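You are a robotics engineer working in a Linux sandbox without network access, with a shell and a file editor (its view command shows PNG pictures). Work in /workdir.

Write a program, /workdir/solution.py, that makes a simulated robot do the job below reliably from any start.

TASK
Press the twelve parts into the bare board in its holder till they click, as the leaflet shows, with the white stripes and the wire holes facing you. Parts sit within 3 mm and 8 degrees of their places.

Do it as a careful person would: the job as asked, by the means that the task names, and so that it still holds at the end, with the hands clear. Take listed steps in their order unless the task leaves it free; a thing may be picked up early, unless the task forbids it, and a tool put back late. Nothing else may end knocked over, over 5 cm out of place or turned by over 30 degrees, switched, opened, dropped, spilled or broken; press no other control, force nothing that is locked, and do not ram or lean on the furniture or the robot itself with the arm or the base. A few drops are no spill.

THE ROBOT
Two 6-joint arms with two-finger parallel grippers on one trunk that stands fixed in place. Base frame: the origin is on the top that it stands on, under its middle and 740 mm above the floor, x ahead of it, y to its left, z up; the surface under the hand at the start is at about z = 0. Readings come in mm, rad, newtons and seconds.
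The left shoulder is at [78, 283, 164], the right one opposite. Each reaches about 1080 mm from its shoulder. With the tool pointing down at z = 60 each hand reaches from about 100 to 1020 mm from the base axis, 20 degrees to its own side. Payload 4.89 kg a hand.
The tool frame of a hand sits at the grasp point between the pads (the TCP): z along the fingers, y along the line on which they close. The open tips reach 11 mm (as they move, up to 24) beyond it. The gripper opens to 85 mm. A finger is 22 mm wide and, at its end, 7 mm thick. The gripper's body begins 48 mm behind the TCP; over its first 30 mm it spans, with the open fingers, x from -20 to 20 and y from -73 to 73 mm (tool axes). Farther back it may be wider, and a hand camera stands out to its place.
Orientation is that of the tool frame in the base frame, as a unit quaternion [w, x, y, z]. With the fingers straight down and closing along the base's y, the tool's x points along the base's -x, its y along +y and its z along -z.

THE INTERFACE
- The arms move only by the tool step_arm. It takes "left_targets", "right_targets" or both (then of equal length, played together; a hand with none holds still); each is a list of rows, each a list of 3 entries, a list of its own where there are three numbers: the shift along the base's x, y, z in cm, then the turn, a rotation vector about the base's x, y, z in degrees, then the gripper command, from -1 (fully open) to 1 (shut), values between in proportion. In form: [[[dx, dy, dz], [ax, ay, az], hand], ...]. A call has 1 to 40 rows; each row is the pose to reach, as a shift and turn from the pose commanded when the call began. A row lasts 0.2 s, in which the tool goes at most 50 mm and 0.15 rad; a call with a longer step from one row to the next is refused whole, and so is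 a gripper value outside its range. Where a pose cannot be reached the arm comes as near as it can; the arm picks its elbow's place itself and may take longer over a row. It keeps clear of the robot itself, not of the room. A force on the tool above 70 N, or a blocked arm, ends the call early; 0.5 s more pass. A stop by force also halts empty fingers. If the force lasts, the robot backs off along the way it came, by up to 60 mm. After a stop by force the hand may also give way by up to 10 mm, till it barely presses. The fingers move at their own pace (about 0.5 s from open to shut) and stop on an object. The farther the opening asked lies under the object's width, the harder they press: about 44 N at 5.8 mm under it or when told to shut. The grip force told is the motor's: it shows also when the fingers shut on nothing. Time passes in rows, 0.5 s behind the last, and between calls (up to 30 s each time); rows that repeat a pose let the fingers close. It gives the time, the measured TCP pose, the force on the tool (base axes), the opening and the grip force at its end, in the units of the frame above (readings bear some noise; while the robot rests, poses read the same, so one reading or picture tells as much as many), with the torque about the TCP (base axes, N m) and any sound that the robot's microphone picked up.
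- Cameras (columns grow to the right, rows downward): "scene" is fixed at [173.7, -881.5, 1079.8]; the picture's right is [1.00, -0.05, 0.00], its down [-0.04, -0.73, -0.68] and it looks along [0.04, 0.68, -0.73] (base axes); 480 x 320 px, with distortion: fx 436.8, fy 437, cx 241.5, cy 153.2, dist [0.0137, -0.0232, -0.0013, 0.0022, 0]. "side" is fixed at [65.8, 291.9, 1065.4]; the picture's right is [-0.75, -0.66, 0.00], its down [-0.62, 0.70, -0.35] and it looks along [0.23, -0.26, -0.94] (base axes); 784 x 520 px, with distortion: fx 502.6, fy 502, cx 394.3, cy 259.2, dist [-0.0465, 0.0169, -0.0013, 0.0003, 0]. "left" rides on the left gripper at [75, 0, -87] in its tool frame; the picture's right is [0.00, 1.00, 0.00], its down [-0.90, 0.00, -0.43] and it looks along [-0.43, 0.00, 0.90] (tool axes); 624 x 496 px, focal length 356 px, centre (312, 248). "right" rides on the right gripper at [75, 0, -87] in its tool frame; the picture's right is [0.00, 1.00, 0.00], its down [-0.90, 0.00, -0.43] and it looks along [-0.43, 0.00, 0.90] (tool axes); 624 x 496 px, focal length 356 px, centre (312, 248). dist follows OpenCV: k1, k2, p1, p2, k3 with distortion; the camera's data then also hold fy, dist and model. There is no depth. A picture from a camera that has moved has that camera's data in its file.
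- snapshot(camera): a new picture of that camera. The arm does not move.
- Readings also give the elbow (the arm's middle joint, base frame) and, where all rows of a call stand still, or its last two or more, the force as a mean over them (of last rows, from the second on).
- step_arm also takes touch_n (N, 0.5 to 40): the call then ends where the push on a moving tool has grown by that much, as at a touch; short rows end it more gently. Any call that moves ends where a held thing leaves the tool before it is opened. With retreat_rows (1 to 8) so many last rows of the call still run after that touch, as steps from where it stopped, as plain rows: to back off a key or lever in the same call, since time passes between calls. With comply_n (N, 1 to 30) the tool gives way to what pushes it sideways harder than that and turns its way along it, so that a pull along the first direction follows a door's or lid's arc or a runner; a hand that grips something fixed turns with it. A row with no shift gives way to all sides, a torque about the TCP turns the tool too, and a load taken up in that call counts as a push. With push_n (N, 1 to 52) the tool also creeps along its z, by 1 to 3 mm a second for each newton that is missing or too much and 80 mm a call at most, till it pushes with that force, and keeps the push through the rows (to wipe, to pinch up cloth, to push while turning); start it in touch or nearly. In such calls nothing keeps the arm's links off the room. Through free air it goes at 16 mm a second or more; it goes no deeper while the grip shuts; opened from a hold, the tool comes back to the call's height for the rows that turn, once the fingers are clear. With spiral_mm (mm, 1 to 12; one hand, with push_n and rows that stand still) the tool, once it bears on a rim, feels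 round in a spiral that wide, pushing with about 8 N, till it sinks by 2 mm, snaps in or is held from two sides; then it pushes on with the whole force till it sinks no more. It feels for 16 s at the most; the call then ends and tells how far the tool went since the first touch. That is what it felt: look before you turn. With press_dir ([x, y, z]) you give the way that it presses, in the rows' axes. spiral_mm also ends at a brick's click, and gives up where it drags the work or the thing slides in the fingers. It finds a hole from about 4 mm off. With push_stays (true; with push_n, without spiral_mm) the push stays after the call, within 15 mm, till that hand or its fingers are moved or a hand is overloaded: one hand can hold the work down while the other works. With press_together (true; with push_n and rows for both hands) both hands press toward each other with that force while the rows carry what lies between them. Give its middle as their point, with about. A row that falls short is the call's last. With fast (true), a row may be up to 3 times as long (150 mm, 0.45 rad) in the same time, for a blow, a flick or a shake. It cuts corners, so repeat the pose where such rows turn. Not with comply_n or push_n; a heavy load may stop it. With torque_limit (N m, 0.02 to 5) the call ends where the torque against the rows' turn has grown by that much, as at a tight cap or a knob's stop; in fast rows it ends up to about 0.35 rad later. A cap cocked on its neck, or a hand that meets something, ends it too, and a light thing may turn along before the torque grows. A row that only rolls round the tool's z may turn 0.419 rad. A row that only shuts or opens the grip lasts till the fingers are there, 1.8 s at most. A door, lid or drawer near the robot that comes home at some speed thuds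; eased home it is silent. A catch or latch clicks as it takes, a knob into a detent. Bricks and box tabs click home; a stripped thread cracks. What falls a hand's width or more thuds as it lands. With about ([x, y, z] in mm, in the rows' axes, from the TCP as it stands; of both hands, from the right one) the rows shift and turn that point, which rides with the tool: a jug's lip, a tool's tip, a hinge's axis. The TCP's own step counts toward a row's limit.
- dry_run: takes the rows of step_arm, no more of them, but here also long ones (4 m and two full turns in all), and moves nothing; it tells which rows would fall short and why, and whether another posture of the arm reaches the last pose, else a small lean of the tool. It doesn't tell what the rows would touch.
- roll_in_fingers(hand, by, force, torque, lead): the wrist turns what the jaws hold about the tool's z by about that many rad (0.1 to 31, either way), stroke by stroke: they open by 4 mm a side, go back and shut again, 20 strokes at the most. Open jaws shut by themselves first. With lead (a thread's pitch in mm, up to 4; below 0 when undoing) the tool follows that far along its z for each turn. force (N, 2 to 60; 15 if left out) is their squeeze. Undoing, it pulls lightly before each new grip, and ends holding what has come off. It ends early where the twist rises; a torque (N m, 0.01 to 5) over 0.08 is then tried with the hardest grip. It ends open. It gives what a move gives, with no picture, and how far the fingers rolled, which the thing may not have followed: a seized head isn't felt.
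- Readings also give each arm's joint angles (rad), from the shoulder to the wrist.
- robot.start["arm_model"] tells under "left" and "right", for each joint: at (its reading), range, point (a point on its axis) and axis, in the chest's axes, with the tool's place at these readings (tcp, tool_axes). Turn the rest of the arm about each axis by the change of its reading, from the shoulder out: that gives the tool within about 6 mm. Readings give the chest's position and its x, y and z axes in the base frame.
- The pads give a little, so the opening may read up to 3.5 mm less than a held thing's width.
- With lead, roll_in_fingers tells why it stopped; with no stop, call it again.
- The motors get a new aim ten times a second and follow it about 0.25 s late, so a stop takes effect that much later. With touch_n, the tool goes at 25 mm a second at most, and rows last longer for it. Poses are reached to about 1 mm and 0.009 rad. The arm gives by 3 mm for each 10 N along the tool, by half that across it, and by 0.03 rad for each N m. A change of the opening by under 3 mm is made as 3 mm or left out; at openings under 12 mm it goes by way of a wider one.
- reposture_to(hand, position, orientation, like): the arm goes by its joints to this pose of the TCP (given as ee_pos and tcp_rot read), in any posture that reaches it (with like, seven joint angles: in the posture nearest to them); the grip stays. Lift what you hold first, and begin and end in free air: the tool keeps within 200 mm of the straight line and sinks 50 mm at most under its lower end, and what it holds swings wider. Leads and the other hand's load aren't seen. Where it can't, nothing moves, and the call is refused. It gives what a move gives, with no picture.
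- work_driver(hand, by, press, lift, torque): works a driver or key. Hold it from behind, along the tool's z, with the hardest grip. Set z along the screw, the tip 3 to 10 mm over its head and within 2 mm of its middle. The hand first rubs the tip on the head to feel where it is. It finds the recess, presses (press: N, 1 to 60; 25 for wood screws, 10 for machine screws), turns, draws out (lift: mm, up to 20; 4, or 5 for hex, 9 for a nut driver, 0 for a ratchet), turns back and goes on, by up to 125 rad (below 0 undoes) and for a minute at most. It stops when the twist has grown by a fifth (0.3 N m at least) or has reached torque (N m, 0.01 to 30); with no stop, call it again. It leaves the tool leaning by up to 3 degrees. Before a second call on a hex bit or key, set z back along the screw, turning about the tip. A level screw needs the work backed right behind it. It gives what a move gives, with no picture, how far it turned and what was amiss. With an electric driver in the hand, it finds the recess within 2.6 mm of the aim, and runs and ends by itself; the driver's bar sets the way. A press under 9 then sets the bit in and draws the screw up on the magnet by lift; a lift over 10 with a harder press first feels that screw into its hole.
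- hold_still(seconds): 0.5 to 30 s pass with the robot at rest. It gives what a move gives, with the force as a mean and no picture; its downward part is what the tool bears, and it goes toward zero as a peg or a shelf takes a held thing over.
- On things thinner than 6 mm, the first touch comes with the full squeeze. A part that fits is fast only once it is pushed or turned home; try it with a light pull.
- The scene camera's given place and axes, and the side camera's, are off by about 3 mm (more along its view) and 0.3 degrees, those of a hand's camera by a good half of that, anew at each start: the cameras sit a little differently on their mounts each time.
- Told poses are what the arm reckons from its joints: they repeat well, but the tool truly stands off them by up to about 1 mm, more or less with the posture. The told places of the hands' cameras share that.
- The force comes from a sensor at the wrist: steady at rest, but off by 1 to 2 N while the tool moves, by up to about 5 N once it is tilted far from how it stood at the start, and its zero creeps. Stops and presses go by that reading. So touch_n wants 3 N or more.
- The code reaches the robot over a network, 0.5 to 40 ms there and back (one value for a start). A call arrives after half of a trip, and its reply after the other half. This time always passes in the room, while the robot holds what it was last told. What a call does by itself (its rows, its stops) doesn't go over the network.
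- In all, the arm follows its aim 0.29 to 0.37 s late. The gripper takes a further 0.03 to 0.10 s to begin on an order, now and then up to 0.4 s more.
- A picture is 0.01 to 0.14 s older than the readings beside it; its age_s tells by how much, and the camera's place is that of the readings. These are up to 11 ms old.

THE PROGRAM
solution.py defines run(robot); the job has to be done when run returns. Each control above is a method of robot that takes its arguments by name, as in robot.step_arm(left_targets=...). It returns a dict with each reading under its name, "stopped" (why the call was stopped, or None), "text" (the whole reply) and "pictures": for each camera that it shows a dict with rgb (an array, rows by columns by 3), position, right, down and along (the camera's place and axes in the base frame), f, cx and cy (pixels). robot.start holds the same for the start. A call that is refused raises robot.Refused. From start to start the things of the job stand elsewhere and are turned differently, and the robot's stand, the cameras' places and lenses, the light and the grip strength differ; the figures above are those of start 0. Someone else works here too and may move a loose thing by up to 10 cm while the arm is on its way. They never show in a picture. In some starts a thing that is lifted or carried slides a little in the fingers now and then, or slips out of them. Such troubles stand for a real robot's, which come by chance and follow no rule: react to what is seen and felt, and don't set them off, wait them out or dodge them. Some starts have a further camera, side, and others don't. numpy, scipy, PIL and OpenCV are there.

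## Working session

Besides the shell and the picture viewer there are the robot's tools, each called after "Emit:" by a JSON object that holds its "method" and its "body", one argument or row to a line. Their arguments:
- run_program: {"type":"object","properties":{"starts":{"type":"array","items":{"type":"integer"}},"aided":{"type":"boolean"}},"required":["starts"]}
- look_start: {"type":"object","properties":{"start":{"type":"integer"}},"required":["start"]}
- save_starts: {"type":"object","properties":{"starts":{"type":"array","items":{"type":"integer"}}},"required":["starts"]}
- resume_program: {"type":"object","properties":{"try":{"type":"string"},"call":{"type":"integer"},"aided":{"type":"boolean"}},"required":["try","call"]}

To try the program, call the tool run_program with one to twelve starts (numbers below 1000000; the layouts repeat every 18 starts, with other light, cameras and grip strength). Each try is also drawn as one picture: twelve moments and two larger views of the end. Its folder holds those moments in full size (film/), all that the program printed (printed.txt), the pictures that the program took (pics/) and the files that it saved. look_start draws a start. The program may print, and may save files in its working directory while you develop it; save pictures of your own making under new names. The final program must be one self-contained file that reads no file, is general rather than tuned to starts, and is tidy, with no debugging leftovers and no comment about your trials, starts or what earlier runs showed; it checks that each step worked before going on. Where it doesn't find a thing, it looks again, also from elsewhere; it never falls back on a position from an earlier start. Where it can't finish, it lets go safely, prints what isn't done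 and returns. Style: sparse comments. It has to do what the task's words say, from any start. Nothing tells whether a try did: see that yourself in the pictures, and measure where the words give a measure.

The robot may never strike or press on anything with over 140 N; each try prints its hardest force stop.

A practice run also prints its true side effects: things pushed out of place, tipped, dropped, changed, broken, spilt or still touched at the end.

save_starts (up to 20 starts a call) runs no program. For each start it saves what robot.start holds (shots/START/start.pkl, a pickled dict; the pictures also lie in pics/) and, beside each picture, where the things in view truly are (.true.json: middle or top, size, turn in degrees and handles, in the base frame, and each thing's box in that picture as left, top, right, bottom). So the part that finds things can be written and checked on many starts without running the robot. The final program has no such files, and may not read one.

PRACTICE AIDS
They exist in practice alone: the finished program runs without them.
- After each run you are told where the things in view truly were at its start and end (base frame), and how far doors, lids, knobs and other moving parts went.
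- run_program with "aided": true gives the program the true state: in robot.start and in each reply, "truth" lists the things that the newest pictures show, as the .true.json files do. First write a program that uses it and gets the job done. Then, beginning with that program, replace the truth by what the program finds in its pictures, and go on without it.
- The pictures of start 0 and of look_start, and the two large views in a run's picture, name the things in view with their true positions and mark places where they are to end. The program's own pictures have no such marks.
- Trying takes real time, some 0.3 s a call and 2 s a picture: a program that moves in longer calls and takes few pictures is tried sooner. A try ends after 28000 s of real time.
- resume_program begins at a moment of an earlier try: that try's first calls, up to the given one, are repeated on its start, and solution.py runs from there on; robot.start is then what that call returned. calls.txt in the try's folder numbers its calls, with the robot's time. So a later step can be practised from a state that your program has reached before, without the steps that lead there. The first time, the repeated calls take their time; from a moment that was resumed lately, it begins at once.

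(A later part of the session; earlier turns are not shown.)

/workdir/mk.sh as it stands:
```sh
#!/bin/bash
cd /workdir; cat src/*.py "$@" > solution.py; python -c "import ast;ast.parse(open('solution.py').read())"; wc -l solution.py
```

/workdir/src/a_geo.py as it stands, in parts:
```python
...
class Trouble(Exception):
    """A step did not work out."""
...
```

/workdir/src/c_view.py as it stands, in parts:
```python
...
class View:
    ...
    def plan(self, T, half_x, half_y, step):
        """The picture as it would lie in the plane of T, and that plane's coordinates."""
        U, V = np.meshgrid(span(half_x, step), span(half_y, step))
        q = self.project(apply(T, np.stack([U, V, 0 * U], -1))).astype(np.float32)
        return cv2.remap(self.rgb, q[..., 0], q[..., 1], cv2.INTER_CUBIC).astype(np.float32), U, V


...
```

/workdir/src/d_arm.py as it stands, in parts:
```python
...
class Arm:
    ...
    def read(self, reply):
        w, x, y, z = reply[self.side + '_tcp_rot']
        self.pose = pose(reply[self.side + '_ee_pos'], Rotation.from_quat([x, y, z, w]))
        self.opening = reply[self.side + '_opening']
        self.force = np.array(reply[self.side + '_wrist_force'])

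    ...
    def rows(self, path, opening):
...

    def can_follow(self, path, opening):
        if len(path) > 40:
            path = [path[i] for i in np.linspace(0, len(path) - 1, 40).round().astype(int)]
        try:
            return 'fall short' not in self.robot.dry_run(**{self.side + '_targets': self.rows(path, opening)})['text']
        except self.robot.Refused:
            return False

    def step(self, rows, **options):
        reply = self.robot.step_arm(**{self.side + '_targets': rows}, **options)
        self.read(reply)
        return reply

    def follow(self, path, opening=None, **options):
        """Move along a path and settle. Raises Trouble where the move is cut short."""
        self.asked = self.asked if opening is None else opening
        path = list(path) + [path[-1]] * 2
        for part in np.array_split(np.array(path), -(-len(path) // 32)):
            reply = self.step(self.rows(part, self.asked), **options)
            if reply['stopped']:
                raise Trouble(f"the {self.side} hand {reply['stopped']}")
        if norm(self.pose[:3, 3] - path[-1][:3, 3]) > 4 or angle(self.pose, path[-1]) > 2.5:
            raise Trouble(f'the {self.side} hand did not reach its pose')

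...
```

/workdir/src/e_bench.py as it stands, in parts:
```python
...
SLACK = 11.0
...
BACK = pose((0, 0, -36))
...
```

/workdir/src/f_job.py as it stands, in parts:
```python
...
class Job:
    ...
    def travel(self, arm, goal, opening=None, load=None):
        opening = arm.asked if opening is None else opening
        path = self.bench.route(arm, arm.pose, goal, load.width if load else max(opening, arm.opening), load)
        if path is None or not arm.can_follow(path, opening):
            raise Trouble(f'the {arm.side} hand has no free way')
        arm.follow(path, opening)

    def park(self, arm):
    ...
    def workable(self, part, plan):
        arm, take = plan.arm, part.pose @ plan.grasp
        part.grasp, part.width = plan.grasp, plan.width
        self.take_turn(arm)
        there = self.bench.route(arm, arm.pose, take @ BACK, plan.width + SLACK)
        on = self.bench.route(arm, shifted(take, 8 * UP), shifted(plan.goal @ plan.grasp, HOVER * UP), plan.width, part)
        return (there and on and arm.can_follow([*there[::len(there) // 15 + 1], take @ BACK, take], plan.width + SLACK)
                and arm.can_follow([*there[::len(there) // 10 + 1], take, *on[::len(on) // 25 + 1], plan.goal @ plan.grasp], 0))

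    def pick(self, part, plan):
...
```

Emit:
{"method": "run_program", "body": {
  "starts": [0],
  "aided": true
}}

```text
start 0: the program ran to its end; ended at 527 s after 299 calls; force stops 0; side effects: none; picture: runs/007_start0/film.png
truly, at the start (base frame, mm): black capacitor middle [261.0, 409.0, 31.0], turned -83.0 degrees; black capacitor middle [346.0, -366.0, 31.0], turned 171.0 degrees; yellow transformer middle [277.0, 274.0, 27.0], turned 7.0 degrees; heat sink middle [368.0, -232.0, 28.0], turned -99.0 degrees; copper choke middle [202.0, 265.0, 26.0], turned -83.0 degrees; red film capacitor middle [293.0, -220.0, 19.0], turned -9.0 degrees; brown capacitor middle [194.0, 332.0, 23.0], turned 7.0 degrees; brown capacitor middle [357.0, -299.0, 23.0], turned -99.0 degrees; blue relay middle [269.0, 342.0, 21.0], turned -83.0 degrees; blue relay middle [271.0, -354.0, 21.0], turned -99.0 degrees; orange terminal block middle [185.0, 400.0, 20.0], turned -83.0 degrees; grey terminal block middle [282.0, -287.0, 20.0], turned -99.0 degrees; leaflet middle [563.0, 30.0, 133.0], turned -99.0 degrees; right parts tray middle [319.0, -293.0, 6.0], turned -99.0 degrees; left parts tray middle [231.0, 337.0, 6.0], turned -83.0 degrees
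truly, at the end (base frame, mm): black capacitor middle [358.0, 64.0, 50.0], turned -90.0 degrees; black capacitor middle [358.0, 110.0, 50.0], turned -91.0 degrees; yellow transformer middle [356.0, 12.0, 46.0], turned -90.0 degrees; heat sink middle [362.0, -55.0, 47.0], turned -90.0 degrees; copper choke middle [306.0, 104.0, 45.0], turned -90.0 degrees; red film capacitor middle [306.0, 50.0, 38.0], turned 90.0 degrees; brown capacitor middle [310.0, -60.0, 42.0], turned -88.0 degrees; brown capacitor middle [310.0, -16.0, 42.0], turned -91.0 degrees; blue relay middle [258.0, 50.0, 40.0], turned -90.0 degrees; blue relay middle [258.0, -2.0, 40.0], turned -90.0 degrees; orange terminal block middle [186.0, 400.0, 20.0], turned -82.0 degrees; grey terminal block middle [254.0, -60.0, 39.0], turned -90.0 degrees; leaflet middle [563.0, 30.0, 133.0], turned -99.0 degrees; left parts tray middle [231.0, 337.0, 6.0], turned -83.0 degrees; right parts tray middle [319.0, -293.0, 6.0], turned -99.0 degrees
all 108 t 189
   hover off [ 0.32 -0.57  0.4 ] yaw 0 tilt 0 open 34.1 carry 5.4
   press SNAP [1.23 0.41 0.03] ['h: [-0.1, 0.8, -1.1]'] it sank and bears again, or is
   seat [0.68 0.38 0.5 ] 0 0
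== heat sink right w 20 lean 0 cost 0.9 call 126 t 223
   hover off [0.47 0.16 0.1 ] yaw -1 tilt 0 open 20.0 carry 3.2
   press SNAP [0.57 0.62 0.3 ] ['h: [-0.3, 0.8, -1.1]']  it sank and bears again, or i
   seat [0.66 0.38 0.5 ] 0 0
== copper choke left w 15 lean 10 cost 3.3 call 144 t 254
   hover off [-0.08 -0.36  0.1 ] yaw 0 tilt 0 open 16.1 carry 3.6
   press SNAP [ 1.09  0.19 -0.42] ['h: [-0.4, 1.0, -1.1]'] it sank and bears again, or is
   seat [0.72 0.4  0.5 ] 0 0
== red film capacitor right w 13 lean 0 cost 1.2 call 162 t 285
   hover off [-0.56 -0.38 -2.5 ] yaw 0 tilt 0 open 12.7 carry 6.0
   press SNAP [1.1  0.25 0.32] ['h: [-0.4, 1.0, -1.0]']  it sank and bears again, or i
   seat [0.7 0.4 0.5] 0 0
== brown capacitor right w 18 lean 0 cost 2.0 call 178 t 313
   hover off [ 0.25  0.13 -0.6 ] yaw 0 tilt 1 open 17.7 carry 4.6
   press SNAP [ 0.9  -0.1   0.42] ['h: [-0.5, 0.5, -1.0]']  it sank and bears again, or i
   seat [0.67 0.4  0.5 ] -1 0
== brown capacitor left w 18 lean 20 cost 7.0 call 196 t 350
   hover off [ 0.2   0.55 -0.44] yaw 2 tilt 0 open 17.7 carry 5.8
   press SNAP [ 0.45  0.25 -0.06] ['ch: [0.9, 0.5, -4.4]'] it sank and bears again, or is
   seat [0.65 0.4  0.5 ] 2 0
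== blue relay left w 29 lean 10 cost 3.6 call 212 t 376
   hover off [0.26 0.36 0.39] yaw 0 tilt 1 open 29.1 carry 4.8
   press SNAP [ 0.78  0.31 -0.69] ['ch: [0.5, 0.1, -1.4]'] it sank and bears again, or is
   seat [0.7  0.42 0.5 ] 0 0
== blue relay right w 29 lean 10 cost 5.3 call 230 t 410
   hover off [-0.16  0.01 -3.19] yaw 0 tilt 0 open 28.9 carry 5.6
   press SNAP [ 1.1   0.81 -0.33] ['h: [-0.4, 0.6, -1.0]']  it sank and bears again, or i
   seat [0.68 0.42 0.5 ] 0 0
== orange terminal block left w 20 lean 30 cost 14.9 call 248 t 444
   dry left hand would fall short: row 37, 38, 39, 40 (row 37: joint 6 at its end (1 is at the shoulder); short by 2.0 mm and 0.419 rad; another posture of the arm reaches the last pose)
   TROUBLE the left hand has no free way call 255
   hand [194.4 401.2  51.6] 19.5 after 0.0
== grey terminal block right w 14 lean 10 cost 2.5 call 280 t 491
   hover off [ 0.26  0.22 -0.31] yaw 1 tilt 0 open 14.0 carry 4.4
   press SNAP [ 0.57  0.19 -0.05] ['h: [0.4, -0.8, -1.0]']  it sank and bears again, or i
   seat [0.65 0.42 0.5 ] 0 0
time 526.8
```

```bash
cd /workdir; cat runs/007_start0/printed.txt
```

```text
parts 12 trays 2
board [(array([309.31,  19.6 ]), np.float64(-89.98)), (array([310.04,  19.48]), np.float64(-90.28))]
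survey time 118.2
== black capacitor right w 27 lean 0 cost 2.5 call 74 t 126
   hover off [-0.13  0.22 -0.6 ] yaw -1 tilt 0 open 26.8 carry 7.0
   press SNAP [0.33 0.28 0.65] [': [-0.4, -1.6, -1.0]']  it sank and bears again, or i
   seat [0.73 0.38 0.5 ] -1 0
== black capacitor left w 27 lean 10 cost 4.2 call 92 t 162
   hover off [0.21 0.6  0.01] yaw 0 tilt 0 open 26.8 carry 5.2
   press SNAP [ 0.71  0.81 -0.11] ['h: [1.1, -0.8, -1.3]'] it sank and bears again, or is
   seat [0.71 0.38 0.5 ] 0 0
== yellow transformer left w 34 lean 0 cost 2.0 call 108 t 189
   hover off [ 0.32 -0.57  0.4 ] yaw 0 tilt 0 open 34.1 carry 5.4
   press SNAP [1.23 0.41 0.03] ['h: [-0.1, 0.8, -1.1]'] it sank and bears again, or is
   seat [0.68 0.38 0.5 ] 0 0
== heat sink right w 20 lean 0 cost 0.9 call 126 t 223
   hover off [0.47 0.16 0.1 ] yaw -1 tilt 0 open 20.0 carry 3.2
   press SNAP [0.57 0.62 0.3 ] ['h: [-0.3, 0.8, -1.1]']  it sank and bears again, or i
   seat [0.66 0.38 0.5 ] 0 0
== copper choke left w 15 lean 10 cost 3.3 call 144 t 254
   hover off [-0.08 -0.36  0.1 ] yaw 0 tilt 0 open 16.1 carry 3.6
   press SNAP [ 1.09  0.19 -0.42] ['h: [-0.4, 1.0, -1.1]'] it sank and bears again, or is
   seat [0.72 0.4  0.5 ] 0 0
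== red film capacitor right w 13 lean 0 cost 1.2 call 162 t 285
   hover off [-0.56 -0.38 -2.5 ] yaw 0 tilt 0 open 12.7 carry 6.0
   press SNAP [1.1  0.25 0.32] ['h: [-0.4, 1.0, -1.0]']  it sank and bears again, or i
   seat [0.7 0.4 0.5] 0 0
== brown capacitor right w 18 lean 0 cost 2.0 call 178 t 313
   hover off [ 0.25  0.13 -0.6 ] yaw 0 tilt 1 open 17.7 carry 4.6
   press SNAP [ 0.9  -0.1   0.42] ['h: [-0.5, 0.5, -1.0]']  it sank and bears again, or i
   seat [0.67 0.4  0.5 ] -1 0
== brown capacitor left w 18 lean 20 cost 7.0 call 196 t 350
   hover off [ 0.2   0.55 -0.44] yaw 2 tilt 0 open 17.7 carry 5.8
   press SNAP [ 0.45  0.25 -0.06] ['ch: [0.9, 0.5, -4.4]'] it sank and bears again, or is
   seat [0.65 0.4  0.5 ] 2 0
== blue relay left w 29 lean 10 cost 3.6 call 212 t 376
   hover off [0.26 0.36 0.39] yaw 0 tilt 1 open 29.1 carry 4.8
   press SNAP [ 0.78  0.31 -0.69] ['ch: [0.5, 0.1, -1.4]'] it sank and bears again, or is
   seat [0.7  0.42 0.5 ] 0 0
== blue relay right w 29 lean 10 cost 5.3 call 230 t 410
   hover off [-0.16  0.01 -3.19] yaw 0 tilt 0 open 28.9 carry 5.6
   press SNAP [ 1.1   0.81 -0.33] ['h: [-0.4, 0.6, -1.0]']  it sank and bears again, or i
   seat [0.68 0.42 0.5 ] 0 0
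== orange terminal block left w 20 lean 30 cost 14.9 call 248 t 444
   dry left hand would fall short: row 37, 38, 39, 40 (row 37: joint 6 at its end (1 is at the shoulder); short by 2.0 mm and 0.419 rad; another posture of the arm reaches the last pose)
   TROUBLE the left hand has no free way call 255
   hand [194.4 401.2  51.6] 19.5 after 0.0
== grey terminal block right w 14 lean 10 cost 2.5 call 280 t 491
   hover off [ 0.26  0.22 -0.31] yaw 1 tilt 0 open 14.0 carry 4.4
   press SNAP [ 0.57  0.19 -0.05] ['h: [0.4, -0.8, -1.0]']  it sank and bears again, or i
   seat [0.65 0.42 0.5 ] 0 0
time 526.8
```

```bash
cd /workdir && python - <<'E'
s=open('/workdir/src/d_arm.py').read()
old=s[s.index("    def can_follow("):s.index("    def step(")]
new='''    def can_follow(self, path, opening):
        try:
            return 'fall short' not in self.robot.dry_run(**{self.side + '_targets': self.rows(path, opening)})['text']
        except self.robot.Refused:
            return False

'''
s=s.replace(old,new)
s=s.replace("def follow(self, path, opening=None, **options):","def follow(self, path, opening=None, check=False, **options):")
s=s.replace('''-(-len(path) // 32)):
''','''-(-len(path) // 30)):
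            if check and not self.can_follow(part, self.asked):
                raise Trouble(f'the {self.side} arm cannot go that way')
''')
open('/workdir/src/d_arm.py','w').write(s)
s=open('/workdir/src/f_job.py').read()
s=s.replace('''        if path is None or not arm.can_follow(path, opening):
''','''        if path is None:
''').replace("        arm.follow(path, opening)\n","        arm.follow(path, opening, check=True)\n")
s=s.replace('''        return (there and on and arm.can_follow([*there[::len(there) // 15 + 1], take @ BACK, take], plan.width + SLACK)
                and arm.can_follow([*there[::len(there) // 10 + 1], take, *on[::len(on) // 25 + 1], plan.goal @ plan.grasp], 0))
''','''        return there and on and arm.can_follow([*there[::len(there) // 12 + 1], take @ BACK, take,
                                                *on[::len(on) // 24 + 1], plan.goal @ plan.grasp], plan.width + SLACK)
''')
open('/workdir/src/f_job.py','w').write(s)
E
./mk.sh dev/aid.py dev/stats.py
```

```text
778 solution.py
```

Emit:
{"method": "run_program", "body": {
  "starts": [8,11,16,24],
  "aided": true
}}

```text
start 8: the program crashed; ended at 3 s after 2 calls; force stops 0; side effects: none; picture: runs/008_start8/film.png
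truly, at the start (base frame, mm): black capacitor middle [309.0, 402.0, 31.0], turned -65.0 degrees; black capacitor middle [376.0, -338.0, 31.0], turned -168.0 degrees; yellow transformer middle [366.0, 278.0, 27.0], turned 25.0 degrees; heat sink middle [348.0, -205.0, 28.0], turned -78.0 degrees; copper choke middle [297.0, 246.0, 26.0], turned -65.0 degrees; red film capacitor middle [274.0, -221.0, 19.0], turned 12.0 degrees; brown capacitor middle [269.0, 308.0, 23.0], turned 25.0 degrees; brown capacitor middle [362.0, -272.0, 23.0], turned -78.0 degrees; blue relay middle [338.0, 340.0, 21.0], turned -65.0 degrees; blue relay middle [302.0, -354.0, 21.0], turned -78.0 degrees; orange terminal block middle [240.0, 370.0, 20.0], turned -65.0 degrees; grey terminal block middle [288.0, -287.0, 20.0], turned -78.0 degrees; leaflet middle [577.0, 1.0, 133.0], turned -91.0 degrees; right parts tray middle [325.0, -280.0, 6.0], turned -78.0 degrees
truly, at the end (base frame, mm): black capacitor middle [309.0, 402.0, 31.0], turned -65.0 degrees; black capacitor middle [376.0, -338.0, 31.0], turned -168.0 degrees; yellow transformer middle [366.0, 278.0, 27.0], turned 25.0 degrees; heat sink middle [348.0, -205.0, 28.0], turned -78.0 degrees; copper choke middle [297.0, 246.0, 26.0], turned -65.0 degrees; red film capacitor middle [274.0, -221.0, 19.0], turned 12.0 degrees; brown capacitor middle [269.0, 308.0, 23.0], turned 25.0 degrees; brown capacitor middle [362.0, -272.0, 23.0], turned -78.0 degrees; blue relay middle [338.0, 340.0, 21.0], turned -65.0 degrees; blue relay middle [302.0, -354.0, 21.0], turned -78.0 degrees; orange terminal block middle [240.0, 370.0, 20.0], turned -65.0 degrees; grey terminal block middle [288.0, -287.0, 20.0], turned -78.0 degrees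; leaflet middle [577.0, 1.0, 133.0], turned -91.0 degrees; right parts tray middle [325.0, -280.0, 6.0], turned -78.0 degrees
Traceback (most recent call last):
  File "solution.py", line 744, in run
    for arm in sorted(job.arms, key=lambda a: -abs(a.pose[1, 3])): job.park(arm)
                                                                   ~~~~~~~~^^^^^
  File "solution.py", line 555, in park
    self.travel(arm, arm.rest)
    ~~~~~~~~~~~^^^^^^^^^^^^^^^
  File "solution.py", line 550, in travel
    raise Trouble(f'the {arm.side} hand has no free way')
<run_path>.Trouble: the left hand has no free way

start 11: the program ran to its end; ended at 520 s after 278 calls; force stops 0; side effects: none; picture: runs/008_start11/film.png
truly, at the start (base frame, mm): black capacitor middle [254.0, 223.0, 31.0], turned -86.0 degrees; black capacitor middle [303.0, -570.0, 31.0], turned -163.0 degrees; yellow transformer middle [264.0, 87.0, 27.0], turned 4.0 degrees; heat sink middle [263.0, -440.0, 28.0], turned -73.0 degrees; copper choke middle [188.0, 82.0, 26.0], turned -86.0 degrees; red film capacitor middle [190.0, -462.0, 19.0], turned 17.0 degrees; brown capacitor middle [183.0, 149.0, 23.0], turned 4.0 degrees; brown capacitor middle [283.0, -505.0, 23.0], turned -73.0 degrees; blue relay middle [259.0, 155.0, 21.0], turned -86.0 degrees; blue relay middle [231.0, -592.0, 21.0], turned -73.0 degrees; orange terminal block middle [178.0, 217.0, 20.0], turned -86.0 degrees; grey terminal block middle [210.0, -527.0, 20.0], turned -73.0 degrees; leaflet middle [588.0, -267.0, 133.0], turned -95.0 degrees; left parts tray middle [221.0, 152.0, 6.0], turned -86.0 degrees
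truly, at the end (base frame, mm): black capacitor middle [358.0, -90.0, 50.0], turned -90.0 degrees; black capacitor middle [358.0, -136.0, 50.0], turned -90.0 degrees; yellow transformer middle [356.0, -188.0, 46.0], turned -90.0 degrees; heat sink middle [362.0, -255.0, 47.0], turned -90.0 degrees; copper choke middle [306.0, -96.0, 45.0], turned -90.0 degrees; red film capacitor middle [306.0, -150.0, 38.0], turned -89.0 degrees; brown capacitor middle [310.0, -216.0, 42.0], turned -90.0 degrees; brown capacitor middle [310.0, -260.0, 42.0], turned -89.0 degrees; blue relay middle [258.0, -150.0, 40.0], turned -90.0 degrees; blue relay middle [258.0, -202.0, 40.0], turned -90.0 degrees; orange terminal block middle [254.0, -96.0, 39.0], turned -90.0 degrees; grey terminal block middle [254.0, -260.0, 39.0], turned -90.0 degrees; leaflet middle [588.0, -267.0, 133.0], turned -95.0 degrees; left parts tray middle [221.0, 152.0, 6.0], turned -86.0 degrees; right parts tray middle [247.0, -516.0, 6.0], turned -73.0 degrees
f base, trunk or arm so far: 68 N', 'stops so far: 1']
   seat [ 0.27 -0.03  0.5 ] 0 0
   !! 241 451 ['hardest press of base, trunk or arm so far: 68 N', 'stops so far: 1']
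== orange terminal block left w 14 lean 10 cost 2.0 call 242 t 451
   !! 244 456 ['hardest press of base, trunk or arm so far: 68 N', 'stops so far: 1']
   !! 246 459 ['hardest press of base, trunk or arm so far: 68 N', 'stops so far: 1']
   !! 247 460 ['hardest press of base, trunk or arm so far: 68 N', 'stops so far: 1']
   !! 248 462 ['hardest press of base, trunk or arm so far: 68 N', 'stops so far: 1']
   !! 250 466 ['hardest press of base, trunk or arm so far: 68 N', 'stops so far: 1']
   hover off [-0.74  0.61 -0.18] yaw 0 tilt 1 open 14.0 carry 4.1
   !! 252 467 ['hardest press of base, trunk or arm so far: 68 N', 'stops so far: 1']
   !! 253 476 ['hardest press of base, trunk or arm so far: 68 N', 'stops so far: 1']
   press SNAP [ 0.79 -0.15 -0.06] ['ch: [1.1, 0.3, -1.0]'] it sank and bears again, or is
   !! 254 477 ['hardest press of base, trunk or arm so far: 68 N', 'stops so far: 1']
   !! 255 479 ['hardest press of base, trunk or arm so far: 68 N', 'stops so far: 1']
   seat [ 0.27 -0.03  0.5 ] 0 0
   !! 258 485 ['hardest press of base, trunk or arm so far: 68 N', 'stops so far: 1']
== grey terminal block right w 33 lean 30 cost 10.5 call 259 t 485
   !! 261 489 ['hardest press of base, trunk or arm so far: 68 N', 'stops so far: 1']
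   !! 263 492 ['hardest press of base, trunk or arm so far: 68 N', 'stops so far: 1']
   !! 264 493 ['hardest press of base, trunk or arm so far: 68 N', 'stops so far: 1']
   !! 265 495 ['hardest press of base, trunk or arm so far: 68 N', 'stops so far: 1']
   !! 267 499 ['hardest press of base, trunk or arm so far: 68 N', 'stops so far: 1']
   hover off [ 0.22 -0.47  0.24] yaw 0 tilt 0 open 32.8 carry 4.2
   !! 269 501 ['hardest press of base, trunk or arm so far: 68 N', 'stops so far: 1']
   !! 270 508 ['hardest press of base, trunk or arm so far: 68 N', 'stops so far: 1']
   press SNAP [ 0.35  0.37 -0.28] ['h: [0.6, -0.4, -1.0]']  it sank and bears again, or i
   !! 271 509 ['hardest press of base, trunk or arm so far: 68 N', 'stops so far: 1']
   !! 272 511 ['hardest press of base, trunk or arm so far: 68 N', 'stops so far: 1']
   seat [ 0.27 -0.03  0.5 ] 0 0
   !! 275 515 ['hardest press of base, trunk or arm so far: 68 N', 'stops so far: 1']
   !! 277 520 ['hardest press of base, trunk or arm so far: 68 N', 'stops so far: 1']
time 519.8

start 16: the program ran to its end; ended at 541 s after 299 calls; force stops 0; side effects: none; picture: runs/008_start16/film.png
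truly, at the start (base frame, mm): black capacitor middle [277.0, 481.0, 31.0], turned -77.0 degrees; black capacitor middle [253.0, -312.0, 31.0], turned -172.0 degrees; yellow transformer middle [306.0, 348.0, 27.0], turned 13.0 degrees; heat sink middle [234.0, -178.0, 28.0], turned -82.0 degrees; copper choke middle [232.0, 332.0, 26.0], turned -77.0 degrees; red film capacitor middle [159.0, -188.0, 19.0], turned 8.0 degrees; brown capacitor middle [244.0, -245.0, 23.0], turned -82.0 degrees; blue relay middle [291.0, 415.0, 21.0], turned -77.0 degrees; blue relay middle [178.0, -323.0, 21.0], turned -82.0 degrees; orange terminal block middle [202.0, 465.0, 20.0], turned -77.0 degrees; grey terminal block middle [168.0, -255.0, 20.0], turned -82.0 degrees; leaflet middle [501.0, 80.0, 133.0], turned -96.0 degrees
truly, at the end (base frame, mm): black capacitor middle [258.0, 160.0, 50.0], turned -90.0 degrees; black capacitor middle [258.0, 114.0, 50.0], turned -90.0 degrees; yellow transformer middle [256.0, 62.0, 46.0], turned -90.0 degrees; heat sink middle [262.0, -5.0, 47.0], turned -90.0 degrees; copper choke middle [206.0, 154.0, 45.0], turned -90.0 degrees; red film capacitor middle [206.0, 100.0, 38.0], turned -90.0 degrees; brown capacitor middle [210.0, -10.0, 42.0], turned -90.0 degrees; brown capacitor middle [210.0, 34.0, 42.0], turned -90.0 degrees; blue relay middle [158.0, 100.0, 40.0], turned -90.0 degrees; blue relay middle [158.0, 48.0, 40.0], turned -90.0 degrees; orange terminal block middle [154.0, 154.0, 39.0], turned -90.0 degrees; grey terminal block middle [154.0, -10.0, 39.0], turned -90.0 degrees; leaflet middle [501.0, 80.0, 133.0], turned -96.0 degrees; right parts tray middle [206.0, -250.0, 6.0], turned -82.0 degrees; left parts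 tray middle [254.0, 407.0, 6.0], turned -77.0 degrees
es the last pose)
== blue relay right w 29 lean 30 cost 17.0 call 238 t 413
   !! 240 420 ['head pan, tilt: [0.035, 1.114]']
   !! 242 423 ['head pan, tilt: [0.035, 1.114]']
   !! 243 424 ['head pan, tilt: [0.035, 1.114]']
   !! 244 426 ['head pan, tilt: [0.035, 1.114]']
   !! 246 432 ['head pan, tilt: [0.035, 1.114]']
   !! 248 439 ['head pan, tilt: [0.035, 1.114]']
   hover off [-0.33  0.01  0.13] yaw 0 tilt 0 open 29.2 carry 12.6
   !! 250 440 ['head pan, tilt: [0.035, 1.114]']
   !! 251 448 ['head pan, tilt: [0.035, 1.114]']
   press SNAP [-1.05 -0.38 -0.36] ['h: [1.4, -0.4, -2.1]']  it sank and bears again, or i
   !! 252 449 ['head pan, tilt: [0.035, 1.114]']
   !! 253 451 ['head pan, tilt: [0.035, 1.114]']
   seat [-0.78 -0.66  0.5 ] 0 0
   !! 256 458 ['head pan, tilt: [0.035, 1.114]']
== orange terminal block left w 20 lean 20 cost 12.9 call 257 t 458
   !! 259 462 ['head pan, tilt: [0.035, 1.114]']
   !! 261 465 ['head pan, tilt: [0.035, 1.114]']
   !! 263 468 ['head pan, tilt: [0.035, 1.114]']
   !! 264 469 ['head pan, tilt: [0.035, 1.114]']
   !! 265 471 ['head pan, tilt: [0.035, 1.114]']
   !! 267 476 ['head pan, tilt: [0.035, 1.114]']
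   !! 269 480 ['head pan, tilt: [0.035, 1.114]']
   !! 271 485 ['head pan, tilt: [0.035, 1.114]']
   hover off [0.22 0.32 0.06] yaw -1 tilt 0 open 19.7 carry 14.1
   !! 273 486 ['head pan, tilt: [0.035, 1.114]']
   !! 274 494 ['head pan, tilt: [0.035, 1.114]']
   press SNAP [-0.85 -0.64  0.02] ['h: [0.1, -1.0, -1.4]'] it sank and bears again, or is
   !! 275 496 ['head pan, tilt: [0.035, 1.114]']
   !! 276 497 ['head pan, tilt: [0.035, 1.114]']
   seat [-0.68 -0.65  0.5 ] 0 0
   !! 279 504 ['head pan, tilt: [0.035, 1.114]']
== grey terminal block right w 14 lean 20 cost 5.2 call 280 t 504
   !! 282 509 ['head pan, tilt: [0.035, 1.114]']
   !! 284 512 ['head pan, tilt: [0.035, 1.114]']
   !! 285 513 ['head pan, tilt: [0.035, 1.114]']
   !! 286 515 ['head pan, tilt: [0.035, 1.114]']
   !! 288 519 ['head pan, tilt: [0.035, 1.114]']
   hover off [ 0.27 -0.96 -0.  ] yaw 0 tilt 0 open 13.9 carry 4.6
   !! 290 521 ['head pan, tilt: [0.035, 1.114]']
   !! 291 527 ['head pan, tilt: [0.035, 1.114]']
   press SNAP [-1.14 -0.1  -0.2 ] ['h: [0.2, -0.6, -1.1]']  it sank and bears again, or i
   !! 292 528 ['head pan, tilt: [0.035, 1.114]']
   !! 293 530 ['head pan, tilt: [0.035, 1.114]']
   seat [-0.83 -0.65  0.5 ] 0 0
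   !! 296 536 ['head pan, tilt: [0.035, 1.114]']
   !! 298 541 ['head pan, tilt: [0.035, 1.114]']
time 541.4

start 24: the program ran to its end; ended at 597 s after 329 calls; force stops 0; side effects: none; picture: runs/008_start24/film.png
truly, at the start (base frame, mm): black capacitor middle [300.0, 484.0, 31.0], turned -92.0 degrees; black capacitor middle [186.0, -285.0, 31.0], turned 179.0 degrees; yellow transformer middle [296.0, 348.0, 27.0], turned -2.0 degrees; heat sink middle [189.0, -149.0, 28.0], turned -91.0 degrees; copper choke middle [220.0, 350.0, 26.0], turned -92.0 degrees; red film capacitor middle [113.0, -147.0, 19.0], turned -1.0 degrees; brown capacitor middle [222.0, 418.0, 23.0], turned -2.0 degrees; brown capacitor middle [187.0, -217.0, 23.0], turned -91.0 degrees; blue relay middle [298.0, 416.0, 21.0], turned -92.0 degrees; blue relay middle [110.0, -283.0, 21.0], turned -91.0 degrees; orange terminal block middle [224.0, 486.0, 20.0], turned -92.0 degrees; grey terminal block middle [111.0, -215.0, 20.0], turned -91.0 degrees; leaflet middle [501.0, 153.0, 133.0], turned -91.0 degrees; left parts tray middle [260.0, 417.0, 6.0], turned -92.0 degrees
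truly, at the end (base frame, mm): black capacitor middle [308.0, 160.0, 50.0], turned -90.0 degrees; black capacitor middle [308.0, 114.0, 50.0], turned -90.0 degrees; yellow transformer middle [306.0, 62.0, 46.0], turned -90.0 degrees; heat sink middle [312.0, -5.0, 47.0], turned -89.0 degrees; copper choke middle [220.0, 349.0, 26.0], turned -92.0 degrees; red film capacitor middle [256.0, 100.0, 38.0], turned 90.0 degrees; brown capacitor middle [260.0, -10.0, 42.0], turned -89.0 degrees; brown capacitor middle [260.0, 34.0, 42.0], turned -90.0 degrees; blue relay middle [208.0, 100.0, 40.0], turned -89.0 degrees; blue relay middle [208.0, 48.0, 40.0], turned -90.0 degrees; orange terminal block middle [204.0, 154.0, 39.0], turned -91.0 degrees; grey terminal block middle [204.0, -10.0, 39.0], turned -90.0 degrees; leaflet middle [501.0, 153.0, 133.0], turned -91.0 degrees; right parts tray middle [149.0, -216.0, 6.0], turned -91.0 degrees; left parts tray middle [260.0, 417.0, 6.0], turned -92.0 degrees
off [-0.31 -0.56 -0.31] yaw 0 tilt 0 open 34.0 carry 5.4
   press SNAP [-0.2   1.41  0.1 ] ['h: [-0.8, 0.6, -1.3]'] it sank and bears again, or is
   seat [-1.12  1.06  0.5 ] 0 0
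== heat sink right w 20 lean 0 cost 0.2 call 131 t 230
   hover off [-0.82  0.44 -0.1 ] yaw 0 tilt 0 open 20.1 carry 3.8
   press SNAP [-0.35  1.5  -0.15] [': [-0.5, -1.5, -1.4]']  it sank and bears again, or i
   seat [-1.2   1.05  0.5 ] 1 0
== copper choke left w 30 lean 20 cost 11.1 call 148 t 263
   TROUBLE the copper choke is not in the grip call 153
   hand [226.  349.9  45.9] 32.0 after 32.7
== copper choke left w 30 lean 20 cost 11.1 call 179 t 316
   TROUBLE the copper choke is not in the grip call 184
   hand [226.1 349.2  45.4] 32.0 after 85.3
== red film capacitor right w 13 lean 0 cost 1.6 call 208 t 363
   hover off [-0.82 -0.76  0.3 ] yaw 0 tilt 0 open 12.9 carry 4.6
   press SNAP [-0.48  1.92 -0.2 ] ['h: [0.1, -1.1, -1.1]']  it sank and bears again, or i
   seat [-1.08  1.11  0.5 ] 0 0
== brown capacitor right w 18 lean 10 cost 1.9 call 223 t 391
   hover off [0.36 0.1  0.29] yaw 0 tilt 0 open 17.7 carry 4.2
   press SNAP [-1.51  0.77 -0.22] [': [-1.9, -0.4, -4.5]']  it sank and bears again, or i
   seat [-1.16  1.11  0.5 ] 0 0
== brown capacitor left w 18 lean 20 cost 7.8 call 240 t 425
   hover off [ 0.3  -0.08 -0.48] yaw 1 tilt 0 open 17.7 carry 7.7
   press SNAP [-1.15  1.51 -0.09] ['h: [-0.9, 1.7, -4.5]'] it sank and bears again, or is
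   seat [-1.2   1.11  0.5 ] 1 0
== blue relay left w 29 lean 10 cost 3.2 call 259 t 458
   hover off [-0.19  0.45  0.21] yaw 0 tilt 1 open 29.2 carry 5.2
   press SNAP [-1.14  0.84 -0.3 ] ['h: [-1.6, 0.7, -4.6]'] it sank and bears again, or is
   seat [-1.08  1.16  0.5 ] 1 0
== blue relay right w 16 lean 20 cost 10.1 call 276 t 493
   hover off [ 0.27 -0.8   0.52] yaw 0 tilt 0 open 16.0 carry 4.3
   press SNAP [-0.93  1.85 -0.29] [': [-1.2, -0.2, -1.2]']  it sank and bears again, or i
   seat [-1.14  1.16  0.5 ] 0 0
== orange terminal block left w 20 lean 20 cost 7.9 call 293 t 527
   hover off [-1.3  -0.16  0.6 ] yaw -1 tilt 0 open 20.1 carry 5.2
   press SNAP [ 0.33  1.1  -0.02] ['ch: [0.7, 1.0, -1.2]'] it sank and bears again, or is
   seat [-1.02  1.17  0.5 ] -1 0
== grey terminal block right w 14 lean 10 cost 2.8 call 310 t 559
   hover off [-1.26 -0.85  0.31] yaw 0 tilt 1 open 13.9 carry 3.6
   press SNAP [-0.18  1.8  -0.52] ['h: [0.0, -0.4, -1.1]']  it sank and bears again, or i
   seat [-1.2   1.17  0.5 ] 0 0
time 597.0
```

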